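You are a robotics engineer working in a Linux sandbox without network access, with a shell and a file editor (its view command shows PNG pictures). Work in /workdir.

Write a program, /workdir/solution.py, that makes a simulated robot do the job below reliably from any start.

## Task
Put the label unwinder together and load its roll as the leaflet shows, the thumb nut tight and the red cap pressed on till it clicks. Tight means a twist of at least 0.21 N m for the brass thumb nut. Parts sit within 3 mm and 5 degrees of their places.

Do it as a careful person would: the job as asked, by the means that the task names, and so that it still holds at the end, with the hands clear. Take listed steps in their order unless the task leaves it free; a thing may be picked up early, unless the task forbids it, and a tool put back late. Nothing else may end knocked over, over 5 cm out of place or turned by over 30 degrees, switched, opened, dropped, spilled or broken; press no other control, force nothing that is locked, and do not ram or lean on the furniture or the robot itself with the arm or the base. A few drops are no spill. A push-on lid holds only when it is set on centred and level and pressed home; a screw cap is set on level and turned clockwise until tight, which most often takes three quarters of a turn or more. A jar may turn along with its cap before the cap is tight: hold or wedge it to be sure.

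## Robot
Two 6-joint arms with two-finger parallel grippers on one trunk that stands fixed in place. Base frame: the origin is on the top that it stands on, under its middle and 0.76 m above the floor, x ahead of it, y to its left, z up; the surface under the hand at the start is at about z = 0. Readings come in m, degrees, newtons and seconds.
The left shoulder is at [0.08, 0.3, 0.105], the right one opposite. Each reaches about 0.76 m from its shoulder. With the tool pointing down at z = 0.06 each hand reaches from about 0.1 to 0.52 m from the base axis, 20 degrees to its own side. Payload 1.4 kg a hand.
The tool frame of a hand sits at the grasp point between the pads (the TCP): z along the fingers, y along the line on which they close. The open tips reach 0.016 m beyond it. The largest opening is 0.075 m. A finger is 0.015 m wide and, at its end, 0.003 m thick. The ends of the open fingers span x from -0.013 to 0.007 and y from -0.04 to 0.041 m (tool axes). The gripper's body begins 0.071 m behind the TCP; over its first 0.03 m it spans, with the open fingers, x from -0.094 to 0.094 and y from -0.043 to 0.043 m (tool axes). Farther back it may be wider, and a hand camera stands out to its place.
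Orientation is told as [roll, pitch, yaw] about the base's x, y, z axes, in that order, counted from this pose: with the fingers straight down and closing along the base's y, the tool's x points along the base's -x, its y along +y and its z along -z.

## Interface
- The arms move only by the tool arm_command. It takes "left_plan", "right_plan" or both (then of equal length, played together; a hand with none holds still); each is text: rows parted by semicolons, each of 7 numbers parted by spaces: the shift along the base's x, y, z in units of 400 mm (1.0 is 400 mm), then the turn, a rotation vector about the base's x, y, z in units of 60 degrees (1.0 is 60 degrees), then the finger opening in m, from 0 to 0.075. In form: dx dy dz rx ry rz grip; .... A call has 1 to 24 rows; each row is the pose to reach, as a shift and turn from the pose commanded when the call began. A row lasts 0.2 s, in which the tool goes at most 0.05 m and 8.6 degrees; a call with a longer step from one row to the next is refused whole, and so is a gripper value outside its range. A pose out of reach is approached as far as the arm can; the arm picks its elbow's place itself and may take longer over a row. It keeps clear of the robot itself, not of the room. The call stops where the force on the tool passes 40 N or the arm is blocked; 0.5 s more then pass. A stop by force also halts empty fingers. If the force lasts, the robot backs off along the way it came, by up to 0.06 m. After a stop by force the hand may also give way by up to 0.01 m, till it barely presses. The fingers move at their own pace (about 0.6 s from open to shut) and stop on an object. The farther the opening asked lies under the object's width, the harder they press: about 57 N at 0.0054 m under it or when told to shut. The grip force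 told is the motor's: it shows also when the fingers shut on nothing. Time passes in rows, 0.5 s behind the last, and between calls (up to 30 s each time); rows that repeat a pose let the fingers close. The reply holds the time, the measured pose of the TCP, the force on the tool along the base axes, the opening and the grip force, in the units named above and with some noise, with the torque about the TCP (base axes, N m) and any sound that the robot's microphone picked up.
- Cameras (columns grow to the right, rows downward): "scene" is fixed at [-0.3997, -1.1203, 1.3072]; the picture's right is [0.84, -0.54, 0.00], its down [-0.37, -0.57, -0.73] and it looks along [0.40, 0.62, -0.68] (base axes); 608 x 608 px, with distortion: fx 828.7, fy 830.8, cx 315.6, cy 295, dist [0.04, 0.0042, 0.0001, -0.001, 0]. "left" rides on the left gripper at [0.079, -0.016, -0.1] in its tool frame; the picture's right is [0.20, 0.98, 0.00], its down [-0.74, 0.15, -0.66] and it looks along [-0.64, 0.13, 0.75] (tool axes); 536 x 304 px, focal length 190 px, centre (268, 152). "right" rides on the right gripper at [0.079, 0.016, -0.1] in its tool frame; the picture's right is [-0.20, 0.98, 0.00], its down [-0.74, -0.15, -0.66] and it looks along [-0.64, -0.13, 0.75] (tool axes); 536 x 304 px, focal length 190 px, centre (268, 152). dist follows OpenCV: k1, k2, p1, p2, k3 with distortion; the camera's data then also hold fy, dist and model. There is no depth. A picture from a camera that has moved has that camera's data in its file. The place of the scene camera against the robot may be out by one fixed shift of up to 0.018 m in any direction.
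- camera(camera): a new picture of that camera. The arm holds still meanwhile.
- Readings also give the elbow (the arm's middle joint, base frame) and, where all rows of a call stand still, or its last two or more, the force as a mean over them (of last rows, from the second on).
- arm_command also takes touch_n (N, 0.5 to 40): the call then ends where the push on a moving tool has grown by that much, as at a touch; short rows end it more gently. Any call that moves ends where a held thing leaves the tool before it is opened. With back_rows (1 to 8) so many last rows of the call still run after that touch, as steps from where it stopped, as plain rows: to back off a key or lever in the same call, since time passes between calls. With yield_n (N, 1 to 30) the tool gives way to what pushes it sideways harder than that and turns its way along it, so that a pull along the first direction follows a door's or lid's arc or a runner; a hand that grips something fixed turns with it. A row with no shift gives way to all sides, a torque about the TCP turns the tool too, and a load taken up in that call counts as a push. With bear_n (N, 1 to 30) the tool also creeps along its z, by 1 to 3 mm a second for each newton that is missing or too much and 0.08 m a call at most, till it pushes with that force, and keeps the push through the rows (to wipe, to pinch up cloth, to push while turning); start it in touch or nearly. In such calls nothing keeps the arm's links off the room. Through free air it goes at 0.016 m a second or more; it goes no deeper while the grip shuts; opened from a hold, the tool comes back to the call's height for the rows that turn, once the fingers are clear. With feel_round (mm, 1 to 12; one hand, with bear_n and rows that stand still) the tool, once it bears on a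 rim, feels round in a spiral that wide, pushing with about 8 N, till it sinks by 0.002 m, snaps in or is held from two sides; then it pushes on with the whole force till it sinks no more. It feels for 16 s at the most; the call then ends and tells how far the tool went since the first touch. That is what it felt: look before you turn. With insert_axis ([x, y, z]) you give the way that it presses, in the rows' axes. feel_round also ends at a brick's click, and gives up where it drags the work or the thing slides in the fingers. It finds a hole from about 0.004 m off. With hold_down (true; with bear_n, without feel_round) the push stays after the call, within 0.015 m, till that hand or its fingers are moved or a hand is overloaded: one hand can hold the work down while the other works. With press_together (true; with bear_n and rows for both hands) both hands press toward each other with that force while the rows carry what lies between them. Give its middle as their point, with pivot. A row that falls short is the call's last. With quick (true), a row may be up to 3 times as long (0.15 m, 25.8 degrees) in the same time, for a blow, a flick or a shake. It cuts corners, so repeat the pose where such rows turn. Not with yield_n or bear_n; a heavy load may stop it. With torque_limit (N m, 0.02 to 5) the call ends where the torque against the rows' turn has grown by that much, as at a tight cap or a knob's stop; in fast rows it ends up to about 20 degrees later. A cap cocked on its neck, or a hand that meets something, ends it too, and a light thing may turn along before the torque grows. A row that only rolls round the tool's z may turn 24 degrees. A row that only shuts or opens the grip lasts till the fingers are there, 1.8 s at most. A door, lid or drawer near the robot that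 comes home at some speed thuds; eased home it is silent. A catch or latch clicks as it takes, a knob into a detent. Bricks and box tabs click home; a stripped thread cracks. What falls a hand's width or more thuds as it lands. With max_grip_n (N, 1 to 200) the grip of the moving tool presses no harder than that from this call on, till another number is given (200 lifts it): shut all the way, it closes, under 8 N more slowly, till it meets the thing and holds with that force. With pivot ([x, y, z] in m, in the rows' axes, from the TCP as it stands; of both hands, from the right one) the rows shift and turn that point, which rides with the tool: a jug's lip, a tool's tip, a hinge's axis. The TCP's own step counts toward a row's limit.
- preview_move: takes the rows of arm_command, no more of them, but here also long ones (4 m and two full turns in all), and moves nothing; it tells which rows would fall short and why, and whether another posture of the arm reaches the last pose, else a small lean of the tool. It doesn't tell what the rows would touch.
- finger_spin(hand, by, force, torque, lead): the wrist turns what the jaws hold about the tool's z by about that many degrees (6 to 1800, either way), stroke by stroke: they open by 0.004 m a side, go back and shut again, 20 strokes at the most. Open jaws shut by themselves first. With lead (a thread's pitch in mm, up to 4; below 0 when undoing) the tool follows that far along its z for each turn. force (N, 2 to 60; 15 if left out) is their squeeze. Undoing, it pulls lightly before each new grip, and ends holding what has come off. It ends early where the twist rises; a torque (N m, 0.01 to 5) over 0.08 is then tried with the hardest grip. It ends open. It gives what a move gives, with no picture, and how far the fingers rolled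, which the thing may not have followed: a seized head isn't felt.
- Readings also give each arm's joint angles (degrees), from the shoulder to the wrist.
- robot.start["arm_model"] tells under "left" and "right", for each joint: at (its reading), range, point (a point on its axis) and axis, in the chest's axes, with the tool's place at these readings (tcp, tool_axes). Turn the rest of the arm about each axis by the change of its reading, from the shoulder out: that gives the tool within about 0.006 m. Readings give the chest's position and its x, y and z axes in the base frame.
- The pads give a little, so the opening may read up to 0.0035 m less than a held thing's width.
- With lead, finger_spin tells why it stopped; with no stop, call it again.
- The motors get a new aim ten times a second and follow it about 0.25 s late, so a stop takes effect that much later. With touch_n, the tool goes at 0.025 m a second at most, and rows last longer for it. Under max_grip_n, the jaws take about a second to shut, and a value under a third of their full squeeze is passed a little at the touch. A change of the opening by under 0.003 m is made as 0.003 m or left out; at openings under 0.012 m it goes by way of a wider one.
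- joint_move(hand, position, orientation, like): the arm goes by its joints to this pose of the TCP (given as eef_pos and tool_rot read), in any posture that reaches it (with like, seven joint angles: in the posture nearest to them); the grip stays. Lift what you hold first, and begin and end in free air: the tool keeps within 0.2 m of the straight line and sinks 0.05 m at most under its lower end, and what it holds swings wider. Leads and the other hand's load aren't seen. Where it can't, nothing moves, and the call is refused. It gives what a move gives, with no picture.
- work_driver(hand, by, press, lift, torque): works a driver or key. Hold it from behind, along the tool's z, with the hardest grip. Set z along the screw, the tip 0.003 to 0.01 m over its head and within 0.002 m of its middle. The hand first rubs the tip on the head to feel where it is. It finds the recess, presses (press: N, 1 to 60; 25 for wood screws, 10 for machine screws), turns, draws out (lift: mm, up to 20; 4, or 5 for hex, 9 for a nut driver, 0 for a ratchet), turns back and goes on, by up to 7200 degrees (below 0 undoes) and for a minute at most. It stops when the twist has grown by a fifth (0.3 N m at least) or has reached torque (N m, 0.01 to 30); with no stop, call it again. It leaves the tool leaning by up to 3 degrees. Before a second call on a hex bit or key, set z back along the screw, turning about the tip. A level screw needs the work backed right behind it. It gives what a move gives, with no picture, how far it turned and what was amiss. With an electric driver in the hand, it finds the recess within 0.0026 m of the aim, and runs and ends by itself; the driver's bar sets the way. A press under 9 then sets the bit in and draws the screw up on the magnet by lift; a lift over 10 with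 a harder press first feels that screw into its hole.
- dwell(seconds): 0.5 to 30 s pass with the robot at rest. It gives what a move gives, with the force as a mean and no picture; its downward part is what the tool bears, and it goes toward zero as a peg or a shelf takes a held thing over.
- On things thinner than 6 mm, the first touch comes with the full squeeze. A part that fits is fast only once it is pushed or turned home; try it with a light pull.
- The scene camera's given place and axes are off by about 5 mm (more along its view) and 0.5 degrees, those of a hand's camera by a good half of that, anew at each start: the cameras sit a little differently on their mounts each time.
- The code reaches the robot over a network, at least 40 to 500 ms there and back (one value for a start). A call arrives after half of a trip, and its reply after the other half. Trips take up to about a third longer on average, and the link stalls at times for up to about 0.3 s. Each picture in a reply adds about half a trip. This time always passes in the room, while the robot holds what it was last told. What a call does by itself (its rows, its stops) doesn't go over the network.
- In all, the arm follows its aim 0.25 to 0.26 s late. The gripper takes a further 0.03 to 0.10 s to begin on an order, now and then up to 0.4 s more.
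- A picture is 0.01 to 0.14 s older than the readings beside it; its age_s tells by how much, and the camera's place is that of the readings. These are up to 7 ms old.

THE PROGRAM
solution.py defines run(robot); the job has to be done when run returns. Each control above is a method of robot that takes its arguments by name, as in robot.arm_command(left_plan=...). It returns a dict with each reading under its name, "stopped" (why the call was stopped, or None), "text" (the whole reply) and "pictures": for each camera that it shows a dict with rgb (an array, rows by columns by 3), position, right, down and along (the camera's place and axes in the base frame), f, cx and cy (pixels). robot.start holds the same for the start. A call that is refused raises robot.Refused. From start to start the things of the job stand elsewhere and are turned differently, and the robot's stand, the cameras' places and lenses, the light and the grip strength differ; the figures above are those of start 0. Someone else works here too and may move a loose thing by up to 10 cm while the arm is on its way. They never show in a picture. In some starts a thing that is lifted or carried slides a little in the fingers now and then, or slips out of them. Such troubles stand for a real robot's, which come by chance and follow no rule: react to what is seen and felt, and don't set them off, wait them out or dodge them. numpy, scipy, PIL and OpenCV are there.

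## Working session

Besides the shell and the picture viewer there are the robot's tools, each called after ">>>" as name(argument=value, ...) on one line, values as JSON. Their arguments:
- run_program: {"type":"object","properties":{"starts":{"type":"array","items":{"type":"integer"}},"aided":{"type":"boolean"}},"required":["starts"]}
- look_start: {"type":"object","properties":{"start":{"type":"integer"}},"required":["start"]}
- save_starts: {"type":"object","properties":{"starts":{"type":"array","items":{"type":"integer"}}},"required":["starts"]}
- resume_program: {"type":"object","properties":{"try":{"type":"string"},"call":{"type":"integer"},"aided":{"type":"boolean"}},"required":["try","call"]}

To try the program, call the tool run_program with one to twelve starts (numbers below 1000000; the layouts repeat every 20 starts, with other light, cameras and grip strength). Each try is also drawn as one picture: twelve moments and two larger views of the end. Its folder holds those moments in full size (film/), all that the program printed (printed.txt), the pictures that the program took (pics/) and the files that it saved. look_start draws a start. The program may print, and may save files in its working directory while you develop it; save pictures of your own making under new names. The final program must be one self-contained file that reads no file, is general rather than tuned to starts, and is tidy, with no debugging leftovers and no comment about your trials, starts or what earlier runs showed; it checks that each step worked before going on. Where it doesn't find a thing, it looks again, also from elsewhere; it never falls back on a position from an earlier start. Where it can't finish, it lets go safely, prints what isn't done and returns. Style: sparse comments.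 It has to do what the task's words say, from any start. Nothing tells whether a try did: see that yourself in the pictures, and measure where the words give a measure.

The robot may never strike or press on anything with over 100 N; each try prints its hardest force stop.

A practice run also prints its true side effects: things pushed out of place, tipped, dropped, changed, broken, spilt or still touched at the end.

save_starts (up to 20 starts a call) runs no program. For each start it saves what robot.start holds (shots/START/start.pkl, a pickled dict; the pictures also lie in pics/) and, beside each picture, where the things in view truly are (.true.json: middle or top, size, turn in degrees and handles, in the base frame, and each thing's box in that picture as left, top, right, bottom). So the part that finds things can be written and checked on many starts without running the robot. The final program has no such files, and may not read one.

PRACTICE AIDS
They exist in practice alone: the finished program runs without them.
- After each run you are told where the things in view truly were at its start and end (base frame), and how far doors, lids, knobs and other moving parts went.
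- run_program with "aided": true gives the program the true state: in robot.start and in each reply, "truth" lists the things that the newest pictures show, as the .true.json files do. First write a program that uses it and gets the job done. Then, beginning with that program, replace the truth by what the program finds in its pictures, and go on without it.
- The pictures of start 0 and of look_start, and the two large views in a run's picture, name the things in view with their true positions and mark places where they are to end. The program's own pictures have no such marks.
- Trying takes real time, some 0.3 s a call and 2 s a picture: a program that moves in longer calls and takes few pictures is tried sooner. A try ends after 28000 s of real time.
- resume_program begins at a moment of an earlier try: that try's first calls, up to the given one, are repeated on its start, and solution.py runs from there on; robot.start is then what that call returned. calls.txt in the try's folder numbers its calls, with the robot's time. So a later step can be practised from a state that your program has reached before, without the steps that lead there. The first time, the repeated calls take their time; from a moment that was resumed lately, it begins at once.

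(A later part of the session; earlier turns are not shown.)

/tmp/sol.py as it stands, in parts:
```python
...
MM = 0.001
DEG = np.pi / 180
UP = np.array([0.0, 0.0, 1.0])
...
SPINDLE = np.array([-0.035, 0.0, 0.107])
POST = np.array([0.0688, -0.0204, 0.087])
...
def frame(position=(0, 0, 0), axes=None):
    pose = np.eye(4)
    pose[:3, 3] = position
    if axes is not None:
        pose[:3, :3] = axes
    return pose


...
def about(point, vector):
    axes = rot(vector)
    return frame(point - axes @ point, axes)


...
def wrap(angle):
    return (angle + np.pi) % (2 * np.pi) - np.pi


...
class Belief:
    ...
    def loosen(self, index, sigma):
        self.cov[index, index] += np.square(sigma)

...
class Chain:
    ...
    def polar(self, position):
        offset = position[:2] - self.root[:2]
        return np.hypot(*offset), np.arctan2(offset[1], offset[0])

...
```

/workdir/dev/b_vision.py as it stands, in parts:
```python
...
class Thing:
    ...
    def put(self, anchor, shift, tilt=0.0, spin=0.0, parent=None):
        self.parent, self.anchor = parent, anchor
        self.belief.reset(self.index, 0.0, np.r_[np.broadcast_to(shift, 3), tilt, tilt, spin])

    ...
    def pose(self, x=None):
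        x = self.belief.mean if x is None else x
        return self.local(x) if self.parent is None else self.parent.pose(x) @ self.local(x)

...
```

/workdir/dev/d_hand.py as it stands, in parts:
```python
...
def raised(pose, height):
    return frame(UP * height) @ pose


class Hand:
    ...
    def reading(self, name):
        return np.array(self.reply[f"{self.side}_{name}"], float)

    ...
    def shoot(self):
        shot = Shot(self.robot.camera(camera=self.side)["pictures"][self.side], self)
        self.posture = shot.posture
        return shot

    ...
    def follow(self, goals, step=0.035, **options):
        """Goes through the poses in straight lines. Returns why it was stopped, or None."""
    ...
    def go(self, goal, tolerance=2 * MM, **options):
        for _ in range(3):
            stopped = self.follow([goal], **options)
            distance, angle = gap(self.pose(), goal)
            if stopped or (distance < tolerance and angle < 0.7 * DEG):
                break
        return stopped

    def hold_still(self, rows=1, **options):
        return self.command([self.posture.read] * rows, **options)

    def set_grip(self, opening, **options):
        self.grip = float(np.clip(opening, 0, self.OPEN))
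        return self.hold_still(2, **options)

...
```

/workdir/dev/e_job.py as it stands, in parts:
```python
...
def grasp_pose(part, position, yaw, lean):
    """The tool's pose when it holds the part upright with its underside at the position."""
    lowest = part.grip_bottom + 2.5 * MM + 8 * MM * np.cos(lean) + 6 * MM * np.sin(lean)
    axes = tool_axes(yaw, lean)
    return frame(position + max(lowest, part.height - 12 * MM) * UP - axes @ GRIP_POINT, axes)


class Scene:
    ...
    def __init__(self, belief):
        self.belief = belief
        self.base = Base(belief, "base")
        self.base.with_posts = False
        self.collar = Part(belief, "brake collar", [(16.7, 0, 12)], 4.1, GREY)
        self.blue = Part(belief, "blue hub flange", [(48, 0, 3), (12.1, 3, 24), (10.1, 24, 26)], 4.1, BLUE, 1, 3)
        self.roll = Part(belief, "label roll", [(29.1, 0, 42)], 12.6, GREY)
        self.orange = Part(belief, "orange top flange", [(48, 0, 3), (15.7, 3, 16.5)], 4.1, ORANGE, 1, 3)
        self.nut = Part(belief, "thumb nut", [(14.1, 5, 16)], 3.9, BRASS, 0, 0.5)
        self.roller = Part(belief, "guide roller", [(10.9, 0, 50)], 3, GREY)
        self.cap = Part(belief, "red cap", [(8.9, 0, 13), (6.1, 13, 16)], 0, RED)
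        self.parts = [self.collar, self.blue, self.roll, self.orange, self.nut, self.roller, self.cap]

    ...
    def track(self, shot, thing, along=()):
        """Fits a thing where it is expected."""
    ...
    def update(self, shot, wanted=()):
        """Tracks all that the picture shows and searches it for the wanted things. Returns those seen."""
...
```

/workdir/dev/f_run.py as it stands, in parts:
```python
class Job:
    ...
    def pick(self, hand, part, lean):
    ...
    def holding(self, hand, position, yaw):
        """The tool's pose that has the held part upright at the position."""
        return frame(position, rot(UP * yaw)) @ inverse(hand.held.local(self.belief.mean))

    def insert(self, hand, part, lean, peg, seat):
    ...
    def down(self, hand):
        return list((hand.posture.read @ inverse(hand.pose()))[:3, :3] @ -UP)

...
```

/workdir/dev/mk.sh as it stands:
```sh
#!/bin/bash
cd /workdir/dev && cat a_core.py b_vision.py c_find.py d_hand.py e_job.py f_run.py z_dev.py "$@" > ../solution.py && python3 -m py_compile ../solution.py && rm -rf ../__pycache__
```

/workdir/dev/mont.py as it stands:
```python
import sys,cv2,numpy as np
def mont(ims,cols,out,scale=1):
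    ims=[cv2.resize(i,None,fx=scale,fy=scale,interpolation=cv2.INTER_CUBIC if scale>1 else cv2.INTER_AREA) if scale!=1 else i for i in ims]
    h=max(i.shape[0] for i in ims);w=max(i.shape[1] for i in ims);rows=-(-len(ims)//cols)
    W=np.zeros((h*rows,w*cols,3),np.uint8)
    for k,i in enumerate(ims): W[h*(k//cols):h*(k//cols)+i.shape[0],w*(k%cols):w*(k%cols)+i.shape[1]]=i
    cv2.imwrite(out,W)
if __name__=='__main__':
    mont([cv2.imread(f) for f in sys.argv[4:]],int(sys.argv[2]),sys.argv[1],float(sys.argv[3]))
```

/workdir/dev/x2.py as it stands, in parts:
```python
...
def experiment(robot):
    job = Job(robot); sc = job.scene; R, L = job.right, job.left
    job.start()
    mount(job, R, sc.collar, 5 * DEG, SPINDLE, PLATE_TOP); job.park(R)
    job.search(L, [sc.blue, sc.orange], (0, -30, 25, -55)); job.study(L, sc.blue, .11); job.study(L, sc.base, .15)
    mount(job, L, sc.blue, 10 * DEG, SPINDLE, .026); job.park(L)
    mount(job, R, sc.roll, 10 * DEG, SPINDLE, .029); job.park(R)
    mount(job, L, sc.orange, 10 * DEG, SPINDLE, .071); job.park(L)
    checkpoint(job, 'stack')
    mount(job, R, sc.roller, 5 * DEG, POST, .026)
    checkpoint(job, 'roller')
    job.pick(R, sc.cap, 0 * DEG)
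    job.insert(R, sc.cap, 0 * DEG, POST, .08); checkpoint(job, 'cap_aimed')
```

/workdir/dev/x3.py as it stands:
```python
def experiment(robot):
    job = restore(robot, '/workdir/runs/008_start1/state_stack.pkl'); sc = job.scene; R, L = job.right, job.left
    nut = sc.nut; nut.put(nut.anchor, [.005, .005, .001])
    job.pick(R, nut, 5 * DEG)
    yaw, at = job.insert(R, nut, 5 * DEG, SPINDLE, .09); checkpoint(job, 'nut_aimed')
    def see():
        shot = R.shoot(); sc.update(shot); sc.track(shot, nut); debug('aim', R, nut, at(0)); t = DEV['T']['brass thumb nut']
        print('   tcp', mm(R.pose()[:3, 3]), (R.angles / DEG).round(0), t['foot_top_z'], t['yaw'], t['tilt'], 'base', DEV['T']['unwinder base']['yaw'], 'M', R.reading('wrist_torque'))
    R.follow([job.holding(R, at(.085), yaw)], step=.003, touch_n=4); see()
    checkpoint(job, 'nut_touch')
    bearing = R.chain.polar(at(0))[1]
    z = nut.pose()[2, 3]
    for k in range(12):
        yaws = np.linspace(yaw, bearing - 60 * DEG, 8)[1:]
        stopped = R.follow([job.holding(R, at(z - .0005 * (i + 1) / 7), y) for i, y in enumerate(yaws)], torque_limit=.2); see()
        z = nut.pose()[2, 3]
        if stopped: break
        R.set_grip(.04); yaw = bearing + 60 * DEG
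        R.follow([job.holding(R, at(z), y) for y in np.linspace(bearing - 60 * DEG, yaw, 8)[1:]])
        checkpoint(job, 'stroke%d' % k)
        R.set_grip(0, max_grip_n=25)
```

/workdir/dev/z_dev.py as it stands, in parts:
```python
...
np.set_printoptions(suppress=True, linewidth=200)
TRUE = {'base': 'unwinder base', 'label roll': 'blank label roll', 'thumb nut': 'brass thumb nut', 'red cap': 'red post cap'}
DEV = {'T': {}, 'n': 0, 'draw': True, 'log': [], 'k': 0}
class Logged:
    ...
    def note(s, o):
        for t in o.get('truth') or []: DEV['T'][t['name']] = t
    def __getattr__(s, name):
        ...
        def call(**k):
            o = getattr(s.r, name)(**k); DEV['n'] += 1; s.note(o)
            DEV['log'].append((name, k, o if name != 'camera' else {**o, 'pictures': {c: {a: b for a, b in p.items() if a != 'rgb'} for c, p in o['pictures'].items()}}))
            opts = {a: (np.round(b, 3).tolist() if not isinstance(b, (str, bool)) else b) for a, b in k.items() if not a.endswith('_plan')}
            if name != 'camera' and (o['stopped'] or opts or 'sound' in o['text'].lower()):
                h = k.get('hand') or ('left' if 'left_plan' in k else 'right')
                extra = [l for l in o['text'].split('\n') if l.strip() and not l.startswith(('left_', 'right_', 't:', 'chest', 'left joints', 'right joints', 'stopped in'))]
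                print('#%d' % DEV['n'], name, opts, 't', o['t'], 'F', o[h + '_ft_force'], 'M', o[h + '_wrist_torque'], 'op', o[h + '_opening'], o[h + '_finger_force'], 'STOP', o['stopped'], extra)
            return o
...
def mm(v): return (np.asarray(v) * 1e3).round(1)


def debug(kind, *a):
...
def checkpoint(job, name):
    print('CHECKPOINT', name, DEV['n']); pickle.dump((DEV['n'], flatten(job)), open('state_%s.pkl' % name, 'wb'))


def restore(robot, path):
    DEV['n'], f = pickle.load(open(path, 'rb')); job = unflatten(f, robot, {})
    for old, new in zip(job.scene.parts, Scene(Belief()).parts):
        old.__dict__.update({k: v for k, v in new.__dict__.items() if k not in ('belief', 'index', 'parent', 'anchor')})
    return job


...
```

```bash
cd /workdir/runs/010_start1 && grep -E "aim|seat|held|grasp|arm_command|FAIL|tcp" printed.txt | grep -v max_grip | cut -c1-230 | head -70
```

```text
#168 grasp miss (tool) [ 0.7 -0.3 -0.5] [0.2 0.1 0.2] F [ 0.3 -1.   0.3]
#171 held thumb nut [-2.  -0.7 18.4] dx [ 0.3 -0.7 -0.2] [-0.1  0.5  0. ] op 0.0281 26.9 F [0.4 0.  0.5]
#174 held thumb nut [-2.  -0.8 18.5] dx [ 0.4 -0.8 -0.3] [-0.3  0.8  0. ] op 0.0281 27.0 F [-0.3 -0.3 -1.6]
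#176 aim thumb nut [ 3.  -0.8 23.1] tilt [-0.4 -0.6] F [-2.4 -3.1 -3. ] op 0.0278
#178 aim thumb nut [-1.6  0.8  8.5] tilt [0.2 0.3] F [-0.9 -3.2 -2.1] op 0.0278
#180 aim thumb nut [-1.2  0.5  1.6] tilt [0.4 0.2] F [1.7 3.4 0.9] op 0.0278
#182 aim thumb nut [-0.8  1.1  2.3] tilt [0.4 0.1] F [ 0.9  1.3 -0.2] op 0.0278
CHECKPOINT nut_aimed 182
#183 arm_command {'touch_n': 4} t 287.4 F [-1.5, -0.8, -0.2] M [-0.02, 0.0, 0.02] op 0.0278 25.9 STOP stopped in row 2 (right hand): the force on the tool changed by as much as was asked; the commanded pose now lies on the row's l
#184 aim thumb nut [ -1.4   0.4 107.5] tilt [0.6 0.2] F [-1.5 -0.8 -0.2] op 0.0278
   tcp [233.7  10.5 125.7] [60. 23. 74. 75. 88. -2.] [0.107, 0.123] -8.0 1 base -145.0 M [-0.02  0.    0.02]
#185 arm_command {'torque_limit': 0.2} t 291.4 F [1.5, 2.8, 1.1] M [-0.05, 0.02, 0.02] op 0.0278 26.1 STOP None []
#186 aim thumb nut [ -0.1  -0.2 105.8] tilt [-0.6  0.4] F [1.5 2.8 1.1] op 0.0278
   tcp [233.6  13.5 123.8] [57. 22. 77. 76. 95. 55.] [0.105, 0.122] -68.0 2 base -145.0 M [-0.05  0.02  0.02]
#190 arm_command {'torque_limit': 0.2} t 305.9 F [-1.0, -1.1, 0.2] M [-0.01, -0.01, 0.07] op 0.0 0.1 STOP None []
#191 track thumb nut FAIL sup 0.41 sh 0.67 su 0.2 re 2.5 [237.6  10.2 109. ] true [0.244, 0.011, 0.103]
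#191 aim thumb nut [  0.1  -2.6 109. ] tilt [-0.4 -0.1] F [-1.  -1.1  0.2] op 0.0
   tcp [233.8  11.  127.1] [57. 21. 77. 76. 94. 54.] [0.095, 0.111] -70.0 0 base -145.0 M [-0.01 -0.01  0.07]
#195 arm_command {'torque_limit': 0.2} t 319.5 F [-0.8, -2.7, -4.9] M [0.04, -0.01, 0.08] op 0.0276 21.2 STOP None []
#196 track thumb nut FAIL sup 0.44 sh 0.95 su 0.4 re 2.5 [238.   11.8 104.7] true [0.244, 0.011, 0.103]
#196 aim thumb nut [  0.5  -1.  104.7] tilt [0.  1.3] F [-0.8 -2.7 -4.9] op 0.0276
   tcp [234.3  13.  122.7] [57. 23. 76. 78. 95. 55.] [0.095, 0.111] 168.0 0 base -145.0 M [ 0.04 -0.01  0.08]
#200 arm_command {'torque_limit': 0.2} t 333.9 F [2.1, 1.0, 1.6] M [-0.01, -0.01, 0.0] op 0.0 0.0 STOP None []
#201 track thumb nut FAIL sup 0.31 sh 0.67 su 0.4 re 2.5 [236.4  10.6 108.4] true [0.244, 0.011, 0.103]
#201 aim thumb nut [ -1.1  -2.2 108.3] tilt [-0.5  0. ] F [2.1 1.  1.6] op 0.0
   tcp [232.4  11.4 126.3] [57. 21. 78. 76. 94. 55.] [0.095, 0.111] 166.0 0 base -145.0 M [-0.01 -0.01  0.  ]
#205 arm_command {'torque_limit': 0.2} t 347.6 F [0.4, -0.7, -2.9] M [0.13, 0.02, 0.01] op 0.0278 21.0 STOP None []
#206 track thumb nut FAIL sup 0.43 sh 0.96 su 0.6 re 2.5 [239.   11.9 103.7] true [0.244, 0.011, 0.103]
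#206 aim thumb nut [  1.6  -0.9 103.6] tilt [-0.6  0.9] F [ 0.4 -0.7 -2.9] op 0.0278
   tcp [235.1  13.  121.6] [57. 22. 77. 77. 95. 55.] [0.094, 0.111] 38.0 0 base -145.0 M [0.13 0.02 0.01]
#210 arm_command {'torque_limit': 0.2} t 362.2 F [-1.4, -1.6, -0.1] M [0.0, -0.02, 0.03] op 0.0 23.7 STOP None []
#211 track thumb nut FAIL sup 0.39 sh 0.67 su 0.5 re 2.5 [236.9   9.3 107.9] true [0.244, 0.011, 0.103]
#211 aim thumb nut [ -0.7  -3.6 108. ] tilt [-0.5  0.3] F [-1.4 -1.6 -0.1] op 0.0
   tcp [232.7  10.2 126.1] [57. 21. 78. 77. 94. 55.] [0.095, 0.111] 38.0 0 base -145.0 M [ 0.   -0.02  0.03]
#215 arm_command {'torque_limit': 0.2} t 375.7 F [1.5, 1.6, -0.6] M [0.01, 0.04, 0.03] op 0.0278 22.9 STOP None []
#216 track thumb nut FAIL sup 0.37 sh 0.96 su 0.9 re 2.5 [239.3  11.9 102.8] true [0.244, 0.011, 0.102]
#216 aim thumb nut [  1.9  -1.  102.7] tilt [-0.3  1.4] F [ 1.5  1.6 -0.6] op 0.0278
   tcp [235.3  13.1 120.8] [57. 23. 76. 77. 95. 54.] [0.094, 0.11] -96.0 0 base -145.0 M [0.01 0.04 0.03]
#220 arm_command {'torque_limit': 0.2} t 390.2 F [0.6, -1.1, 2.4] M [0.0, -0.04, 0.01] op 0.0 43.2 STOP None []
#221 track thumb nut FAIL sup 0.24 sh 0.67 su 0.2 re 2.5 [239.7   8.7 107.7] true [0.244, 0.011, 0.102]
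#221 aim thumb nut [  2.1  -4.2 107.6] tilt [-1.3  0.3] F [ 0.6 -1.1  2.4] op 0.0
   tcp [235.2   9.6 125.6] [57. 21. 78. 76. 95. 55.] [0.094, 0.11] -109.0 0 base -145.0 M [ 0.   -0.04  0.01]
#225 arm_command {'torque_limit': 0.2} t 403.6 F [2.0, 0.6, 0.8] M [0.09, -0.01, 0.07] op 0.0276 21.3 STOP None []
#226 track thumb nut FAIL sup 0.35 sh 0.95 su 0.2 re 2.5 [238.9  11.9 100.6] true [0.244, 0.011, 0.102]
#226 aim thumb nut [  1.3  -1.  100.6] tilt [-0.1  1.1] F [2.  0.6 0.8] op 0.0276
   tcp [234.7  13.1 118.7] [57. 22. 77. 76. 95. 55.] [0.094, 0.11] 134.0 0 base -145.0 M [ 0.09 -0.01  0.07]
#230 arm_command {'torque_limit': 0.2} t 416.9 F [2.6, 0.7, 2.5] M [0.08, 0.03, 0.05] op 0.0276 21.6 STOP None []
#231 track thumb nut FAIL sup 0.38 sh 0.95 su 0.2 re 2.5 [236.7  11.9 103. ] true [0.244, 0.011, 0.101]
#231 aim thumb nut [ -0.9  -0.9 103. ] tilt [-0.4  0.2] F [2.6 0.7 2.5] op 0.0276
   tcp [232.4  12.9 121.1] [57. 21. 78. 76. 94. 55.] [0.093, 0.109] 16.0 0 base -145.0 M [0.08 0.03 0.05]
#235 arm_command {'torque_limit': 0.2} t 430.3 F [-0.8, -2.4, -1.0] M [0.13, -0.06, 0.05] op 0.0276 21.5 STOP None []
#236 track thumb nut FAIL sup 0.31 sh 0.95 su 0.5 re 2.5 [235.2  11.6 100.4] true [0.244, 0.011, 0.101]
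#236 aim thumb nut [ -2.3  -1.3 100.3] tilt [0.6 1.3] F [-0.8 -2.4 -1. ] op 0.0276
   tcp [231.4  12.9 118.5] [57. 23. 77. 77. 94. 54.] [0.093, 0.109] -102.0 0 base -145.0 M [ 0.13 -0.06  0.05]
#240 arm_command {'torque_limit': 0.2} t 443.7 F [-2.6, -2.9, -0.1] M [0.02, -0.05, 0.08] op 0.0273 20.5 STOP None []
#241 track thumb nut FAIL sup 0.30 sh 0.94 su 0.5 re 2.5 [233.8  11.6 100.7] true [0.244, 0.011, 0.1]
#241 aim thumb nut [ -3.8  -1.3 100.6] tilt [0.6 1.2] F [-2.6 -2.9 -0.1] op 0.0273
   tcp [229.9  12.8 118.8] [57. 22. 77. 77. 94. 55.] [0.092, 0.108] 139.0 0 base -145.0 M [ 0.02 -0.05  0.08]
```

```bash
cd /workdir/dev && tail -3 ../runs/010_start1/calls.txt && cat > x4.py <<'E'


def experiment(robot):
    job = restore(robot, '/workdir/runs/010_start1/state_stroke11.pkl'); sc = job.scene; R, L = job.right, job.left
    nut = sc.nut; lean = 5 * DEG; R.held = None
    nut.put(frame(np.r_[SPINDLE[:2], .093]), [.3 * MM, .3 * MM, 3 * MM], parent=sc.base)
    def see():
        shot = R.shoot(); sc.update(shot); job.belief.loosen(nut.index[2:3], [.5 * MM]); sc.track(shot, nut); t = DEV['T']['brass thumb nut']
        print('   z', mm(nut.pose()[2, 3]), 'tcp', mm(R.pose()[:3, 3]), (R.angles / DEG).round(0), t['foot_top_z'], t['yaw'], 'base', DEV['T']['unwinder base']['yaw'], 'orange', DEV['T']['orange top flange']['yaw'], 'M', R.reading('wrist_torque'))
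    bearing = R.chain.polar(nut.pose()[:3, 3])[1]
    at = lambda sw, dz=0: grasp_pose(nut, nut.pose()[:3, 3] + dz * UP, bearing + sw * DEG, lean)
    sw = 60
    for k in range(14):
        R.set_grip(.042)
        R.follow([at(s) for s in np.linspace(sw, 90, int(abs(90 - sw) / 15) + 2)[1:]]); see()
        R.go(at(90), 1 * MM)
        checkpoint(job, 'stroke%d' % k)
        R.set_grip(0, max_grip_n=25)
        stopped = R.follow([at(s, (s - 90) / 360 * 1.2 * MM) for s in np.linspace(90, -90, 25)[1:]], torque_limit=.15); see()
        sw = -90
        if stopped: break
    sw = wrap(np.arctan2(-R.pose()[0, 1], R.pose()[1, 1]) - bearing) / DEG
    checkpoint(job, 'snug')
    for k in range(8):
        R.follow([about(nut.pose()[:3, 3], -3 * DEG * UP) @ R.pose()]); R.note(robot.dwell(seconds=1)); see()
E
./mk.sh x4.py
```

```text
242 445.3 s arm_command
243 450.3 s arm_command
244 452.0 s arm_command
```

>>> resume_program(try="010_start1", call=243, aided=true)

```text
start 1: the program ran to its end; ended at 561 s after 69 calls; force stops 0; side effects: unwinder nut is still touched; picture: runs/011_start1/film.png
truly, at the start (base frame, m): unwinder base middle [0.215, -0.009, 0.053], turned -145.0 degrees; brake collar middle [0.288, -0.288, 0.01], turned -77.0 degrees; blue hub flange middle [0.31, 0.357, 0.017], turned -84.0 degrees; blank label roll middle [0.376, -0.272, 0.025], turned -77.0 degrees; orange top flange middle [0.437, 0.369, 0.013], turned -84.0 degrees; guide roller middle [0.401, -0.354, 0.029], turned -77.0 degrees; brass thumb nut middle [0.33, -0.36, 0.012], turned -77.0 degrees; red post cap middle [0.27, -0.359, 0.012], turned -77.0 degrees; flange tray middle [0.374, 0.363, 0.005], turned -84.0 degrees; unwinder parts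 tray middle [0.332, -0.324, 0.01], turned -77.0 degrees; status card middle [0.438, -0.535, 0.033], turned -90.0 degrees; done sign stand middle [0.499, -0.535, 0.026], turned -90.0 degrees; in-progress sign stand middle [0.299, -0.535, 0.026], turned -90.0 degrees; left end divider middle [0.495, 0.544, 0.045], turned -91.0 degrees; status card middle [0.652, 0.429, 0.033], turned -91.0 degrees; status card middle [0.238, -0.535, 0.033], turned -90.0 degrees
truly, at the end (base frame, m): unwinder base middle [0.215, -0.009, 0.053], turned -145.0 degrees; blue hub flange middle [0.244, 0.011, 0.039], turned -160.0 degrees; orange top flange middle [0.244, 0.01, 0.079], turned -154.0 degrees; guide roller middle [0.401, -0.354, 0.029], turned -77.0 degrees; brass thumb nut middle [0.244, 0.011, 0.096], turned -74.0 degrees; red post cap middle [0.27, -0.359, 0.012], turned -77.0 degrees; flange tray middle [0.374, 0.363, 0.005], turned -84.0 degrees; label unwinder leaflet middle [0.574, 0.041, 0.133], turned -88.0 degrees; unwinder parts tray middle [0.332, -0.324, 0.01], turned -77.0 degrees; left end divider middle [0.495, 0.544, 0.045], turned -91.0 degrees
#297 track base OK sup 1.00 sh 0.39 su 1.1 re 2.5 [208.8  -7.4   0. ] true [0.215, -0.009, 0.053]
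#297 track thumb nut FAIL sup 0.38 sh 0.68 su 2.7 re 4.3 [236.7  12.6  91.2] true [0.244, 0.011, 0.096]
   z 95.2 tcp [234.2  12.8 114.5] [56. 22. 79. 75. 94. 55.] [0.088, 0.104] -72.0 base -145.0 orange -154.0 M [ 0.12 -0.04  0.19]
#299 dwell {'seconds': 1} t 547.5 F [0.9, 0.2, 1.4] M [0.03, 0.01, 0.23] op 0.0276 20.9 STOP None []
#300 track base OK sup 1.00 sh 0.40 su 1.0 re 2.5 [208.8  -7.4   0. ] true [0.215, -0.009, 0.053]
#300 track thumb nut FAIL sup 0.24 sh 0.66 su 1.6 re 4.5 [236.9  12.7  92.6] true [0.244, 0.011, 0.096]
   z 95.2 tcp [234.1  12.9 114.6] [56. 22. 79. 75. 94. 57.] [0.088, 0.104] -74.0 base -145.0 orange -154.0 M [0.03 0.01 0.23]
#302 dwell {'seconds': 1} t 550.6 F [1.1, -0.1, 0.9] M [0.13, 0.02, 0.22] op 0.0278 22.5 STOP None []
#303 track base OK sup 1.00 sh 0.42 su 1.1 re 2.5 [208.8  -7.4   0. ] true [0.215, -0.009, 0.053]
#303 track thumb nut FAIL sup 0.29 sh 0.66 su 2.1 re 4.6 [236.8  12.7  91.6] true [0.244, 0.011, 0.096]
   z 95.2 tcp [233.4  13.2 114.6] [56. 22. 79. 75. 94. 61.] [0.088, 0.104] -74.0 base -145.0 orange -154.0 M [0.13 0.02 0.22]
#305 dwell {'seconds': 1} t 553.8 F [1.0, 0.0, 0.7] M [0.11, 0.03, 0.19] op 0.0278 23.6 STOP None []
#306 track base OK sup 1.00 sh 0.42 su 0.9 re 2.5 [208.8  -7.4   0. ] true [0.215, -0.009, 0.053]
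#306 track thumb nut FAIL sup 0.26 sh 0.64 su 3.2 re 4.8 [237.   12.1  96.6] true [0.244, 0.011, 0.096]
   z 95.2 tcp [233.   13.4 114.6] [56. 21. 80. 76. 94. 64.] [0.088, 0.104] -74.0 base -145.0 orange -154.0 M [0.11 0.03 0.19]
#308 dwell {'seconds': 1} t 557.0 F [-0.1, -0.7, 1.4] M [0.11, -0.03, 0.16] op 0.0281 23.9 STOP None []
#309 track base OK sup 0.99 sh 0.43 su 1.0 re 2.5 [208.8  -7.4   0. ] true [0.215, -0.009, 0.053]
#309 track thumb nut FAIL sup 0.28 sh 0.67 su 1.7 re 4.9 [236.9  12.6  91.9] true [0.244, 0.011, 0.096]
   z 95.2 tcp [232.5  13.7 114.7] [56. 21. 80. 76. 94. 66.] [0.088, 0.104] -74.0 base -145.0 orange -154.0 M [ 0.11 -0.03  0.16]
#311 dwell {'seconds': 1} t 560.1 F [0.8, -0.1, 0.5] M [0.07, 0.03, 0.14] op 0.0281 24.4 STOP None []
#312 track base OK sup 0.98 sh 0.45 su 0.5 re 2.5 [208.8  -7.4   0. ] true [0.215, -0.009, 0.053]
#312 track thumb nut FAIL sup 0.31 sh 0.68 su 1.9 re 5.1 [236.8  12.7  91.5] true [0.244, 0.011, 0.096]
   z 95.2 tcp [232.2  14.1 114.8] [56. 21. 80. 76. 94. 70.] [0.088, 0.104] -74.0 base -145.0 orange -154.0 M [0.07 0.03 0.14]
cpu 4.138656806
```

```bash
cd /workdir/runs/011_start1 && grep -E "torque_limit|dwell|FAIL|tcp" printed.txt | cut -c1-200 | head -70
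```

```text
   z 95.4 tcp [238.6  12.7 111.2] [ 64.  20.  82.  76.  84. -87.] [0.091, 0.107] 78.0 base -145.0 orange -153.0 M [-0.02 -0.05  0.01]
#251 arm_command {'torque_limit': 0.15} t 460.6 F [1.7, 1.9, 3.1] M [-0.03, 0.08, 0.05] op 0.0276 21.4 STOP None []
#252 track thumb nut FAIL sup 0.44 sh 0.67 su 3.2 re 2.5 [236.7  13.   93.8] true [0.244, 0.011, 0.098]
   z 95.4 tcp [233.8  14.3 115.6] [56. 20. 82. 77. 94. 84.] [0.09, 0.106] -103.0 base -145.0 orange -153.0 M [-0.03  0.08  0.05]
   z 95.3 tcp [236.5  12.3 114.2] [ 64.  19.  82.  76.  84. -88.] [0.09, 0.106] -103.0 base -145.0 orange -153.0 M [ 0.    0.   -0.04]
#259 arm_command {'torque_limit': 0.15} t 478.2 F [0.2, -1.3, -0.4] M [0.16, -0.13, 0.03] op 0.0276 22.1 STOP None []
#260 track thumb nut FAIL sup 0.37 sh 0.69 su 3.6 re 2.5 [236.7  13.1  93.5] true [0.244, 0.011, 0.098]
   z 95.3 tcp [235.4  13.6 114.6] [55. 20. 82. 77. 94. 84.] [0.09, 0.106] 77.0 base -145.0 orange -153.0 M [ 0.16 -0.13  0.03]
#264 track thumb nut FAIL sup 0.58 sh 1.00 su 0.8 re 2.5 [237.1  12.6  94.8] true [0.244, 0.011, 0.098]
   z 95.3 tcp [237.1  11.2 114.3] [ 64.  19.  82.  76.  84. -87.] [0.09, 0.106] 77.0 base -145.0 orange -153.0 M [-0.01  0.   -0.06]
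#268 arm_command {'torque_limit': 0.15} t 496.6 F [2.1, 1.6, 0.9] M [0.01, -0.12, 0.01] op 0.0276 21.5 STOP None []
#269 track thumb nut FAIL sup 0.32 sh 0.68 su 3.1 re 2.8 [236.7  12.9  93. ] true [0.244, 0.011, 0.097]
   z 95.3 tcp [235.7  13.5 114.4] [55. 20. 81. 77. 94. 84.] [0.089, 0.105] -103.0 base -145.0 orange -153.0 M [ 0.01 -0.12  0.01]
#273 track thumb nut FAIL sup 0.58 sh 1.00 su 1.1 re 2.7 [237.   12.6  94.2] true [0.244, 0.011, 0.097]
   z 95.3 tcp [237.7  11.8 114.9] [ 64.  19.  82.  76.  84. -87.] [0.089, 0.105] -103.0 base -145.0 orange -153.0 M [ 0.    0.04 -0.02]
#278 arm_command {'torque_limit': 0.15} t 516.2 F [-0.2, -0.8, 1.1] M [0.15, -0.09, 0.07] op 0.0276 21.6 STOP None []
#279 track thumb nut FAIL sup 0.32 sh 0.68 su 2.1 re 3.2 [236.6  12.6  93.2] true [0.244, 0.011, 0.096]
   z 95.3 tcp [234.7  13.8 116. ] [55. 19. 82. 76. 94. 84.] [0.088, 0.104] 77.0 base -145.0 orange -153.0 M [ 0.15 -0.09  0.07]
#283 track thumb nut FAIL sup 0.40 sh 1.00 su 2.3 re 3.2 [237.   12.5  92.5] true [0.244, 0.011, 0.096]
   z 95.2 tcp [238.4  11.6 114.4] [ 64.  19.  82.  76.  84. -87.] [0.088, 0.104] 77.0 base -145.0 orange -153.0 M [ 0.01 -0.03 -0.02]
#287 arm_command {'torque_limit': 0.15} t 534.9 F [-0.5, 1.1, -0.2] M [-0.04, -0.01, -0.07] op 0.0276 20.9 STOP stopped in row 21 (right hand): the torque grew by the amount asked; the commanded pose 
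#288 track thumb nut FAIL sup 0.24 sh 0.64 su 3.2 re 3.7 [237.2  12.   96. ] true [0.244, 0.011, 0.096]
   z 95.2 tcp [234.2  12.6 114.7] [57. 22. 78. 75. 93. 49.] [0.088, 0.104] -68.0 base -145.0 orange -153.0 M [-0.04 -0.01 -0.07]
#290 dwell {'seconds': 1} t 538.0 F [1.0, -0.1, 1.8] M [0.09, 0.01, 0.12] op 0.0276 20.7 STOP None []
#291 track thumb nut FAIL sup 0.13 sh 0.65 su 2.7 re 3.9 [237.1  12.1  95.5] true [0.244, 0.011, 0.096]
   z 95.2 tcp [234.3  12.8 114.5] [57. 22. 78. 75. 93. 50.] [0.088, 0.104] -68.0 base -145.0 orange -154.0 M [0.09 0.01 0.12]
#293 dwell {'seconds': 1} t 541.1 F [0.2, 0.2, 0.7] M [0.15, -0.04, 0.14] op 0.0276 21.1 STOP None []
#294 track thumb nut FAIL sup 0.31 sh 0.68 su 2.4 re 4.1 [236.7  12.8  92.1] true [0.244, 0.011, 0.096]
   z 95.2 tcp [234.3  12.7 114.6] [56. 22. 78. 75. 93. 52.] [0.088, 0.104] -70.0 base -145.0 orange -154.0 M [ 0.15 -0.04  0.14]
#296 dwell {'seconds': 1} t 544.3 F [0.4, -0.5, 0.3] M [0.12, -0.04, 0.19] op 0.0276 21.2 STOP None []
#297 track thumb nut FAIL sup 0.38 sh 0.68 su 2.7 re 4.3 [236.7  12.6  91.2] true [0.244, 0.011, 0.096]
   z 95.2 tcp [234.2  12.8 114.5] [56. 22. 79. 75. 94. 55.] [0.088, 0.104] -72.0 base -145.0 orange -154.0 M [ 0.12 -0.04  0.19]
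#299 dwell {'seconds': 1} t 547.5 F [0.9, 0.2, 1.4] M [0.03, 0.01, 0.23] op 0.0276 20.9 STOP None []
#300 track thumb nut FAIL sup 0.24 sh 0.66 su 1.6 re 4.5 [236.9  12.7  92.6] true [0.244, 0.011, 0.096]
   z 95.2 tcp [234.1  12.9 114.6] [56. 22. 79. 75. 94. 57.] [0.088, 0.104] -74.0 base -145.0 orange -154.0 M [0.03 0.01 0.23]
#302 dwell {'seconds': 1} t 550.6 F [1.1, -0.1, 0.9] M [0.13, 0.02, 0.22] op 0.0278 22.5 STOP None []
#303 track thumb nut FAIL sup 0.29 sh 0.66 su 2.1 re 4.6 [236.8  12.7  91.6] true [0.244, 0.011, 0.096]
   z 95.2 tcp [233.4  13.2 114.6] [56. 22. 79. 75. 94. 61.] [0.088, 0.104] -74.0 base -145.0 orange -154.0 M [0.13 0.02 0.22]
#305 dwell {'seconds': 1} t 553.8 F [1.0, 0.0, 0.7] M [0.11, 0.03, 0.19] op 0.0278 23.6 STOP None []
#306 track thumb nut FAIL sup 0.26 sh 0.64 su 3.2 re 4.8 [237.   12.1  96.6] true [0.244, 0.011, 0.096]
   z 95.2 tcp [233.   13.4 114.6] [56. 21. 80. 76. 94. 64.] [0.088, 0.104] -74.0 base -145.0 orange -154.0 M [0.11 0.03 0.19]
#308 dwell {'seconds': 1} t 557.0 F [-0.1, -0.7, 1.4] M [0.11, -0.03, 0.16] op 0.0281 23.9 STOP None []
#309 track thumb nut FAIL sup 0.28 sh 0.67 su 1.7 re 4.9 [236.9  12.6  91.9] true [0.244, 0.011, 0.096]
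   z 95.2 tcp [232.5  13.7 114.7] [56. 21. 80. 76. 94. 66.] [0.088, 0.104] -74.0 base -145.0 orange -154.0 M [ 0.11 -0.03  0.16]
#311 dwell {'seconds': 1} t 560.1 F [0.8, -0.1, 0.5] M [0.07, 0.03, 0.14] op 0.0281 24.4 STOP None []
#312 track thumb nut FAIL sup 0.31 sh 0.68 su 1.9 re 5.1 [236.8  12.7  91.5] true [0.244, 0.011, 0.096]
   z 95.2 tcp [232.2  14.1 114.8] [56. 21. 80. 76. 94. 70.] [0.088, 0.104] -74.0 base -145.0 orange -154.0 M [0.07 0.03 0.14]
```

```bash
cd /workdir/runs/011_start1 && python3 - <<'E'
import cv2,glob,sys,pickle
sys.path.insert(0,'/workdir/dev')
from mont import mont
fs=sorted(glob.glob('fit_*nut.jpg'));print(fs)
mont([cv2.imread(f)[230:560,640:970] for f in [fs[0],fs[2],fs[4],fs[6],fs[7],fs[9]]],3,'/tmp/m.png',1.5)
E
```

```text
['fit_246_nut.jpg', 'fit_252_nut.jpg', 'fit_256_nut.jpg', 'fit_260_nut.jpg', 'fit_264_nut.jpg', 'fit_269_nut.jpg', 'fit_273_nut.jpg', 'fit_279_nut.jpg', 'fit_283_nut.jpg', 'fit_288_nut.jpg', 'fit_291_nut.jpg', 'fit_294_nut.jpg', 'fit_297_nut.jpg', 'fit_300_nut.jpg', 'fit_303_nut.jpg', 'fit_306_nut.jpg', 'fit_309_nut.jpg', 'fit_312_nut.jpg']
```

View /tmp/m.png

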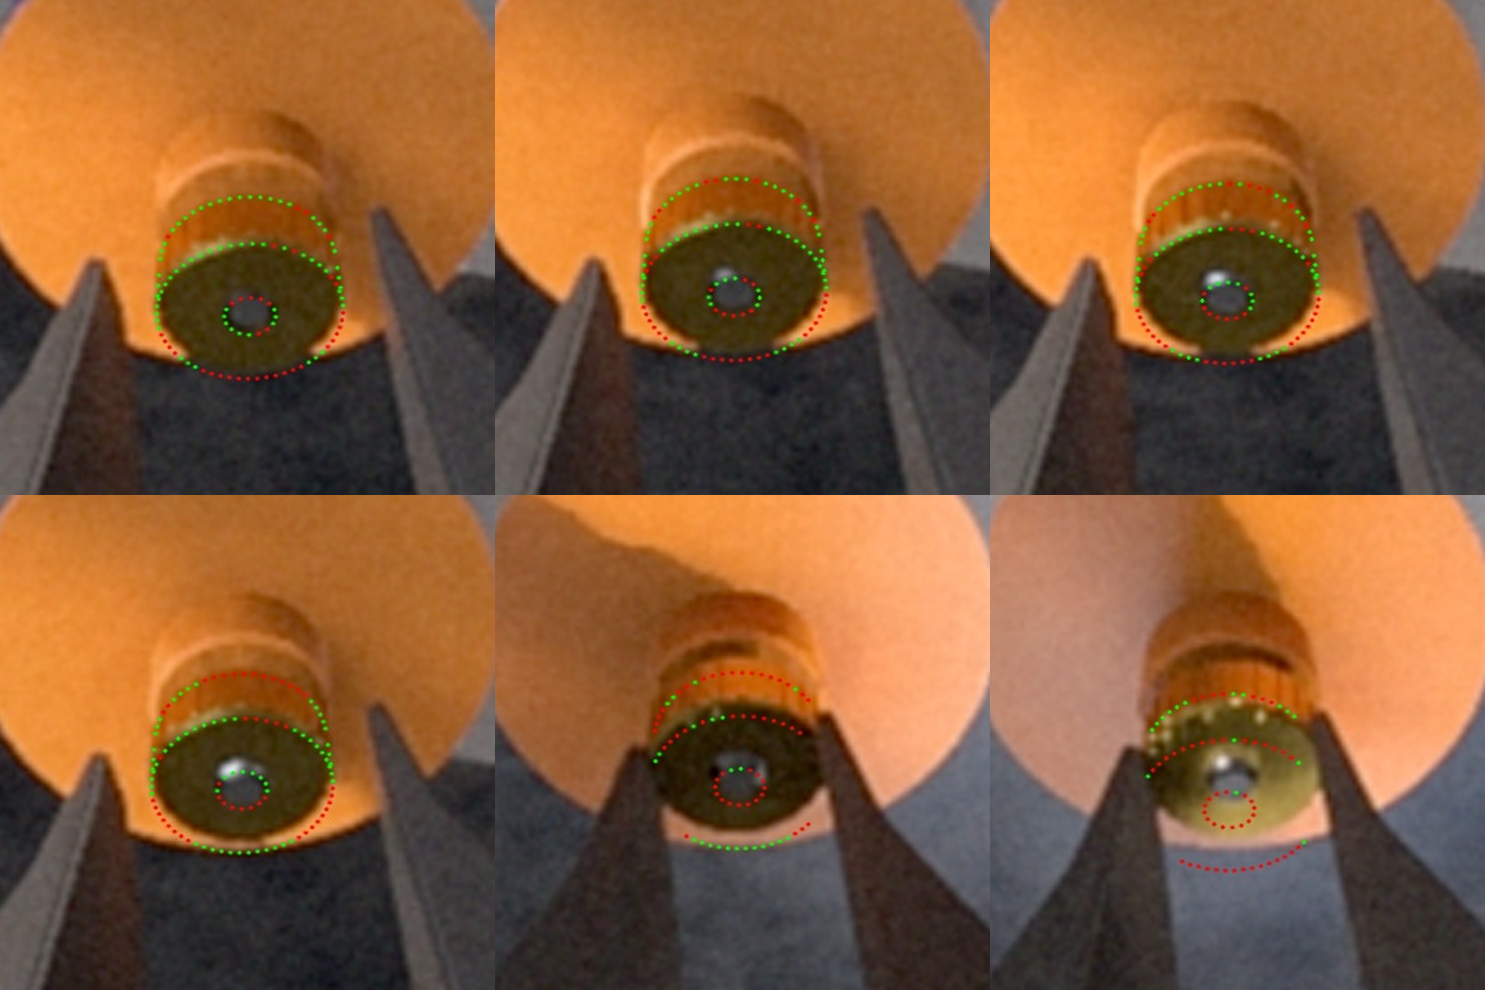

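```bash
cd /workdir/dev && cat > x5.py <<'E'


def experiment(robot):
    job = restore(robot, '/workdir/runs/008_start1/state_roller.pkl'); sc = job.scene; R, L = job.right, job.left
    cap = sc.cap; cap.put(cap.anchor, [.005, .005, .002])
    job.pick(R, cap, 5 * DEG)
    yaw, at = job.insert(R, cap, 5 * DEG, POST, .077); checkpoint(job, 'cap_aimed')
    def see():
        shot = R.shoot(); sc.update(shot); sc.track(shot, cap); debug('aim', R, cap, at(0)); t = DEV['T']['red post cap']
        print('   tcp', mm(R.pose()[:3, 3]), (R.angles / DEG).round(0), t['centre'], t['foot_top_z'], t['tilt'], 'roller', DEV['T']['guide roller']['centre'])
    R.follow([job.holding(R, at(.07), yaw)], step=.003, touch_n=7); see()
    checkpoint(job, 'cap_touch')
    for f in (6, 12, 18, 24, 30):
        r = R.hold_still(8, bear_n=f, insert_axis=job.down(R)); see()
    print(r['text'][-600:], r.keys())
    R.set_grip(.04); R.follow([raised(R.pose(), .04)]); see()
E
./mk.sh x5.py
```

```text
(no output)
```

>>> resume_program(try="008_start1", call=192, aided=true)

```text
start 1: the program ran to its end; ended at 343 s after 36 calls; force stops 0; side effects: none; picture: runs/012_start1/film.png
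truly, at the start (base frame, m): unwinder base middle [0.215, -0.009, 0.053], turned -145.0 degrees; brake collar middle [0.288, -0.288, 0.01], turned -77.0 degrees; blue hub flange middle [0.31, 0.357, 0.017], turned -84.0 degrees; blank label roll middle [0.376, -0.272, 0.025], turned -77.0 degrees; orange top flange middle [0.437, 0.369, 0.013], turned -84.0 degrees; guide roller middle [0.401, -0.354, 0.029], turned -77.0 degrees; brass thumb nut middle [0.33, -0.36, 0.012], turned -77.0 degrees; red post cap middle [0.27, -0.359, 0.012], turned -77.0 degrees; flange tray middle [0.374, 0.363, 0.005], turned -84.0 degrees; unwinder parts tray middle [0.332, -0.324, 0.01], turned -77.0 degrees; status card middle [0.438, -0.535, 0.033], turned -90.0 degrees; done sign stand middle [0.499, -0.535, 0.026], turned -90.0 degrees; in-progress sign stand middle [0.299, -0.535, 0.026], turned -90.0 degrees; left end divider middle [0.495, 0.544, 0.045], turned -91.0 degrees; status card middle [0.652, 0.429, 0.033], turned -91.0 degrees; status card middle [0.238, -0.535, 0.033], turned -90.0 degrees
truly, at the end (base frame, m): unwinder base middle [0.215, -0.009, 0.053], turned -145.0 degrees; blue hub flange middle [0.244, 0.011, 0.039], turned -160.0 degrees; blank label roll middle [0.244, 0.012, 0.05], turned -21.0 degrees; orange top flange middle [0.244, 0.01, 0.079], turned -153.0 degrees; guide roller middle [0.148, -0.033, 0.051], turned 1.0 degrees; brass thumb nut middle [0.33, -0.361, 0.012], turned -77.0 degrees; red post cap middle [0.148, -0.033, 0.086], turned 11.0 degrees; flange tray middle [0.374, 0.363, 0.005], turned -84.0 degrees; unwinder parts tray middle [0.332, -0.325, 0.01], turned -77.0 degrees; left end divider middle [0.495, 0.544, 0.045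], turned -91.0 degrees; label unwinder leaflet middle [0.574, 0.041, 0.133], turned -88.0 degrees
.7 STOP None ['heard: snap']
#223 track base OK sup 0.96 sh 0.63 su 2.6 re 2.5 [208.1  -7.3   0. ] true [0.215, -0.009, 0.053]
#223 track red cap FAIL sup 0.34 sh 0.71 su 0.4 re 2.5 [141.1 -30.1  74.7] true [0.148, -0.033, 0.086]
#223 aim red cap [ 0.8  0.8 74.6] tilt [-0.7 -2.5] F [-0.3 -1.5 20.5] op 0.0172
   tcp [139.2 -33.9  92.8] [ 73.   4. 106.  60.  89.  -2.] [0.148, -0.033, 0.086] [0.078, 0.094] 0 roller [0.148, -0.033, 0.051]
#224 arm_command {'bear_n': 30, 'insert_axis': [-0.005, 0.044, -0.999]} t 339.2 F [-0.9, -2.6, 27.5] M [-0.09, -0.01, 0.0] op 0.0172 27.5 STOP None []
#225 track base FAIL sup 0.49 sh 0.64 su 2.0 re 2.5 [208.1  -7.3   0. ] true [0.215, -0.009, 0.053]
#225 track red cap FAIL sup 0.40 sh 0.55 su 0.3 re 2.5 [140.8 -31.3  68.1] true [0.148, -0.033, 0.086]
#225 aim red cap [ 0.5 -0.5 68.1] tilt [-0.6 -2.3] F [-0.9 -2.6 27.5] op 0.0172
   tcp [139.  -35.   86.3] [ 73.   4. 107.  59.  89.  -2.] [0.148, -0.033, 0.086] [0.078, 0.094] 0 roller [0.148, -0.033, 0.051]
gles: [0.1, -18.0, 0.0, 107.4, 79.2, 87.7, 1.1]
left_elbow: [-0.0019, 0.3001, 0.3559]
right_eef_pos: [0.1422, -0.0272, 0.0919]
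right_tool_rot: [1.0, -9.8, 74.3]
right_ft_force: [-0.9, -2.6, 27.5]
right_mean force: [-0.76, -2.53, 26.98]
right_wrist_torque: [-0.09, -0.01, 0.0]
right_opening: 0.0172
right_finger_force: 27.5
right_joint angles: [72.7, 3.8, 0.0, 107.4, 59.1, 88.8, -1.6]
right_elbow: [0.0711, -0.2641, 0.3678]
right joints allow a turn about the tool's z of: [120.0, -120.0]
chest position: [-0.0002, 0.0002, 0.105]
chest axes: [[1.0, 0.0, 0.0001], [0.0, 1.0, 0.0], [-0.0001, 0.0, 1.0]] dict_keys(['stopped', 'text', 't', 'left_eef_pos', 'left_tool_rot', 'left_ft_force', 'left_mean force', 'left_wrist_torque', 'left_opening', 'left_finger_force', 'left_joint angles', 'left_elbow', 'right_eef_pos', 'right_tool_rot', 'right_ft_force', 'right_mean force', 'right_wrist_torque', 'right_opening', 'right_finger_force', 'right_joint angles', 'right_elbow', "right joints allow a turn about the tool's z of", 'chest position', 'chest axes', 'truth', 'pictures'])
#228 track base OK sup 0.89 sh 0.71 su 3.4 re 2.5 [208.1  -7.3   0. ] true [0.215, -0.009, 0.053]
#228 track red cap FAIL sup 0.29 sh 0.57 su 0.4 re 2.5 [140.5 -30.5  63.3] true [0.148, -0.033, 0.086]
#228 aim red cap [ 0.3  0.3 63.3] tilt [0.5 0.7] F [-0.1 -0.4 -1.2] op 0.0403
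   tcp [139.1 -33.3  81.7] [ 72.   7. 105.  61.  89.  -2.] [0.148, -0.033, 0.086] [0.078, 0.094] 0 roller [0.148, -0.033, 0.051]
cpu 2.362340351
```

```bash
cd /workdir/runs/012_start1 && grep -E "aim|held|grasp|arm_command|FAIL|tcp" printed.txt | cut -c1-260 | head -40
```

```text
#199 grasp miss (tool) [ 0.9 -0.  -0.5] [-0.1 -0.1  0.1] F [ 1.3 -0.8  0.8]
#200 arm_command {'max_grip_n': 30} t 308.1 F [-0.2, 0.3, -0.1] M [0.01, 0.01, -0.01] op 0.0172 27.5 STOP None []
#202 held red cap [-1.8 -0.6 18.2] dx [-0.1 -0.6  0.2] [0. 0. 0.] op 0.0172 26.8 F [-0.5  0.   0.1]
#205 held red cap [-2.2 -0.6 18.7] dx [ 0.4 -0.6 -0.2] [ 0.1 -0.   0. ] op 0.0172 27.5 F [ 1.2 -0.2 -0.2]
#207 aim red cap [ 0.9 -0.3 22.9] tilt [-0.4 -0.7] F [-0.2 -0.1  1. ] op 0.0172
#209 aim red cap [ 0.3 -0.7  7.9] tilt [-0.2  0.2] F [0.4 0.4 1. ] op 0.0172
#211 aim red cap [ 0.4 -0.4  4.8] tilt [-0.3  0.3] F [0.5 0.3 0.6] op 0.0172
#213 aim red cap [-0.  -0.2  1.7] tilt [-0.   0.1] F [-0.5  0.3  0.8] op 0.0172
CHECKPOINT cap_aimed 213
#214 arm_command {'touch_n': 7} t 325.3 F [0.4, -1.7, -0.9] M [-0.05, -0.01, -0.02] op 0.0172 27.1 STOP stopped in row 7 (right hand): the force on the tool changed by as much as was asked; the commanded pose now lies on the row's line, as far along as the too
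#215 aim red cap [ 0.3 -0.1 80.2] tilt [-0.2 -0.3] F [ 0.4 -1.7 -0.9] op 0.0172
   tcp [138.9 -34.3  98.6] [ 72.   5. 102.  64.  89.  -2.] [0.148, -0.033, 0.088] [0.08, 0.096] 1 roller [0.148, -0.033, 0.051]
#216 arm_command {'bear_n': 6, 'insert_axis': [-0.004, 0.046, -0.999]} t 328.1 F [-0.2, 1.4, 8.5] M [-0.05, 0.0, -0.01] op 0.0172 26.9 STOP None []
#217 aim red cap [ 0.5  0.2 79.1] tilt [-0.2 -0.5] F [-0.2  1.4  8.5] op 0.0172
   tcp [139.1 -33.9  97.5] [ 73.   5. 103.  64.  89.  -2.] [0.148, -0.032, 0.087] [0.078, 0.095] 1 roller [0.148, -0.033, 0.051]
#218 arm_command {'bear_n': 12, 'insert_axis': [-0.004, 0.047, -0.999]} t 330.9 F [0.3, 1.8, 11.8] M [-0.02, -0.02, -0.02] op 0.0172 27.0 STOP None []
#219 aim red cap [ 0.5  0.4 78.9] tilt [-0.2 -0.8] F [ 0.3  1.8 11.8] op 0.0172
   tcp [139.1 -33.8  97.2] [ 73.   5. 103.  63.  89.  -2.] [0.148, -0.032, 0.087] [0.078, 0.095] 1 roller [0.148, -0.033, 0.051]
#220 arm_command {'bear_n': 18, 'insert_axis': [-0.004, 0.046, -0.999]} t 333.6 F [0.9, -0.2, 16.6] M [-0.06, 0.02, -0.02] op 0.0172 27.1 STOP None []
#221 aim red cap [ 0.5  0.4 78.6] tilt [-0.4 -1.9] F [ 0.9 -0.2 16.6] op 0.0172
   tcp [139.  -34.   96.8] [ 73.   4. 105.  62.  89.  -2.] [0.148, -0.032, 0.086] [0.078, 0.095] 2 roller [0.148, -0.033, 0.051]
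#222 arm_command {'bear_n': 24, 'insert_axis': [-0.004, 0.046, -0.999]} t 336.4 F [-0.3, -1.5, 20.5] M [-0.06, 0.0, 0.02] op 0.0172 27.7 STOP None ['heard: snap']
#223 track red cap FAIL sup 0.34 sh 0.71 su 0.4 re 2.5 [141.1 -30.1  74.7] true [0.148, -0.033, 0.086]
#223 aim red cap [ 0.8  0.8 74.6] tilt [-0.7 -2.5] F [-0.3 -1.5 20.5] op 0.0172
   tcp [139.2 -33.9  92.8] [ 73.   4. 106.  60.  89.  -2.] [0.148, -0.033, 0.086] [0.078, 0.094] 0 roller [0.148, -0.033, 0.051]
#224 arm_command {'bear_n': 30, 'insert_axis': [-0.005, 0.044, -0.999]} t 339.2 F [-0.9, -2.6, 27.5] M [-0.09, -0.01, 0.0] op 0.0172 27.5 STOP None []
#225 track base FAIL sup 0.49 sh 0.64 su 2.0 re 2.5 [208.1  -7.3   0. ] true [0.215, -0.009, 0.053]
#225 track red cap FAIL sup 0.40 sh 0.55 su 0.3 re 2.5 [140.8 -31.3  68.1] true [0.148, -0.033, 0.086]
#225 aim red cap [ 0.5 -0.5 68.1] tilt [-0.6 -2.3] F [-0.9 -2.6 27.5] op 0.0172
   tcp [139.  -35.   86.3] [ 73.   4. 107.  59.  89.  -2.] [0.148, -0.033, 0.086] [0.078, 0.094] 0 roller [0.148, -0.033, 0.051]
#228 track red cap FAIL sup 0.29 sh 0.57 su 0.4 re 2.5 [140.5 -30.5  63.3] true [0.148, -0.033, 0.086]
#228 aim red cap [ 0.3  0.3 63.3] tilt [0.5 0.7] F [-0.1 -0.4 -1.2] op 0.0403
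   tcp [139.1 -33.3  81.7] [ 72.   7. 105.  61.  89.  -2.] [0.148, -0.033, 0.086] [0.078, 0.094] 0 roller [0.148, -0.033, 0.051]
```

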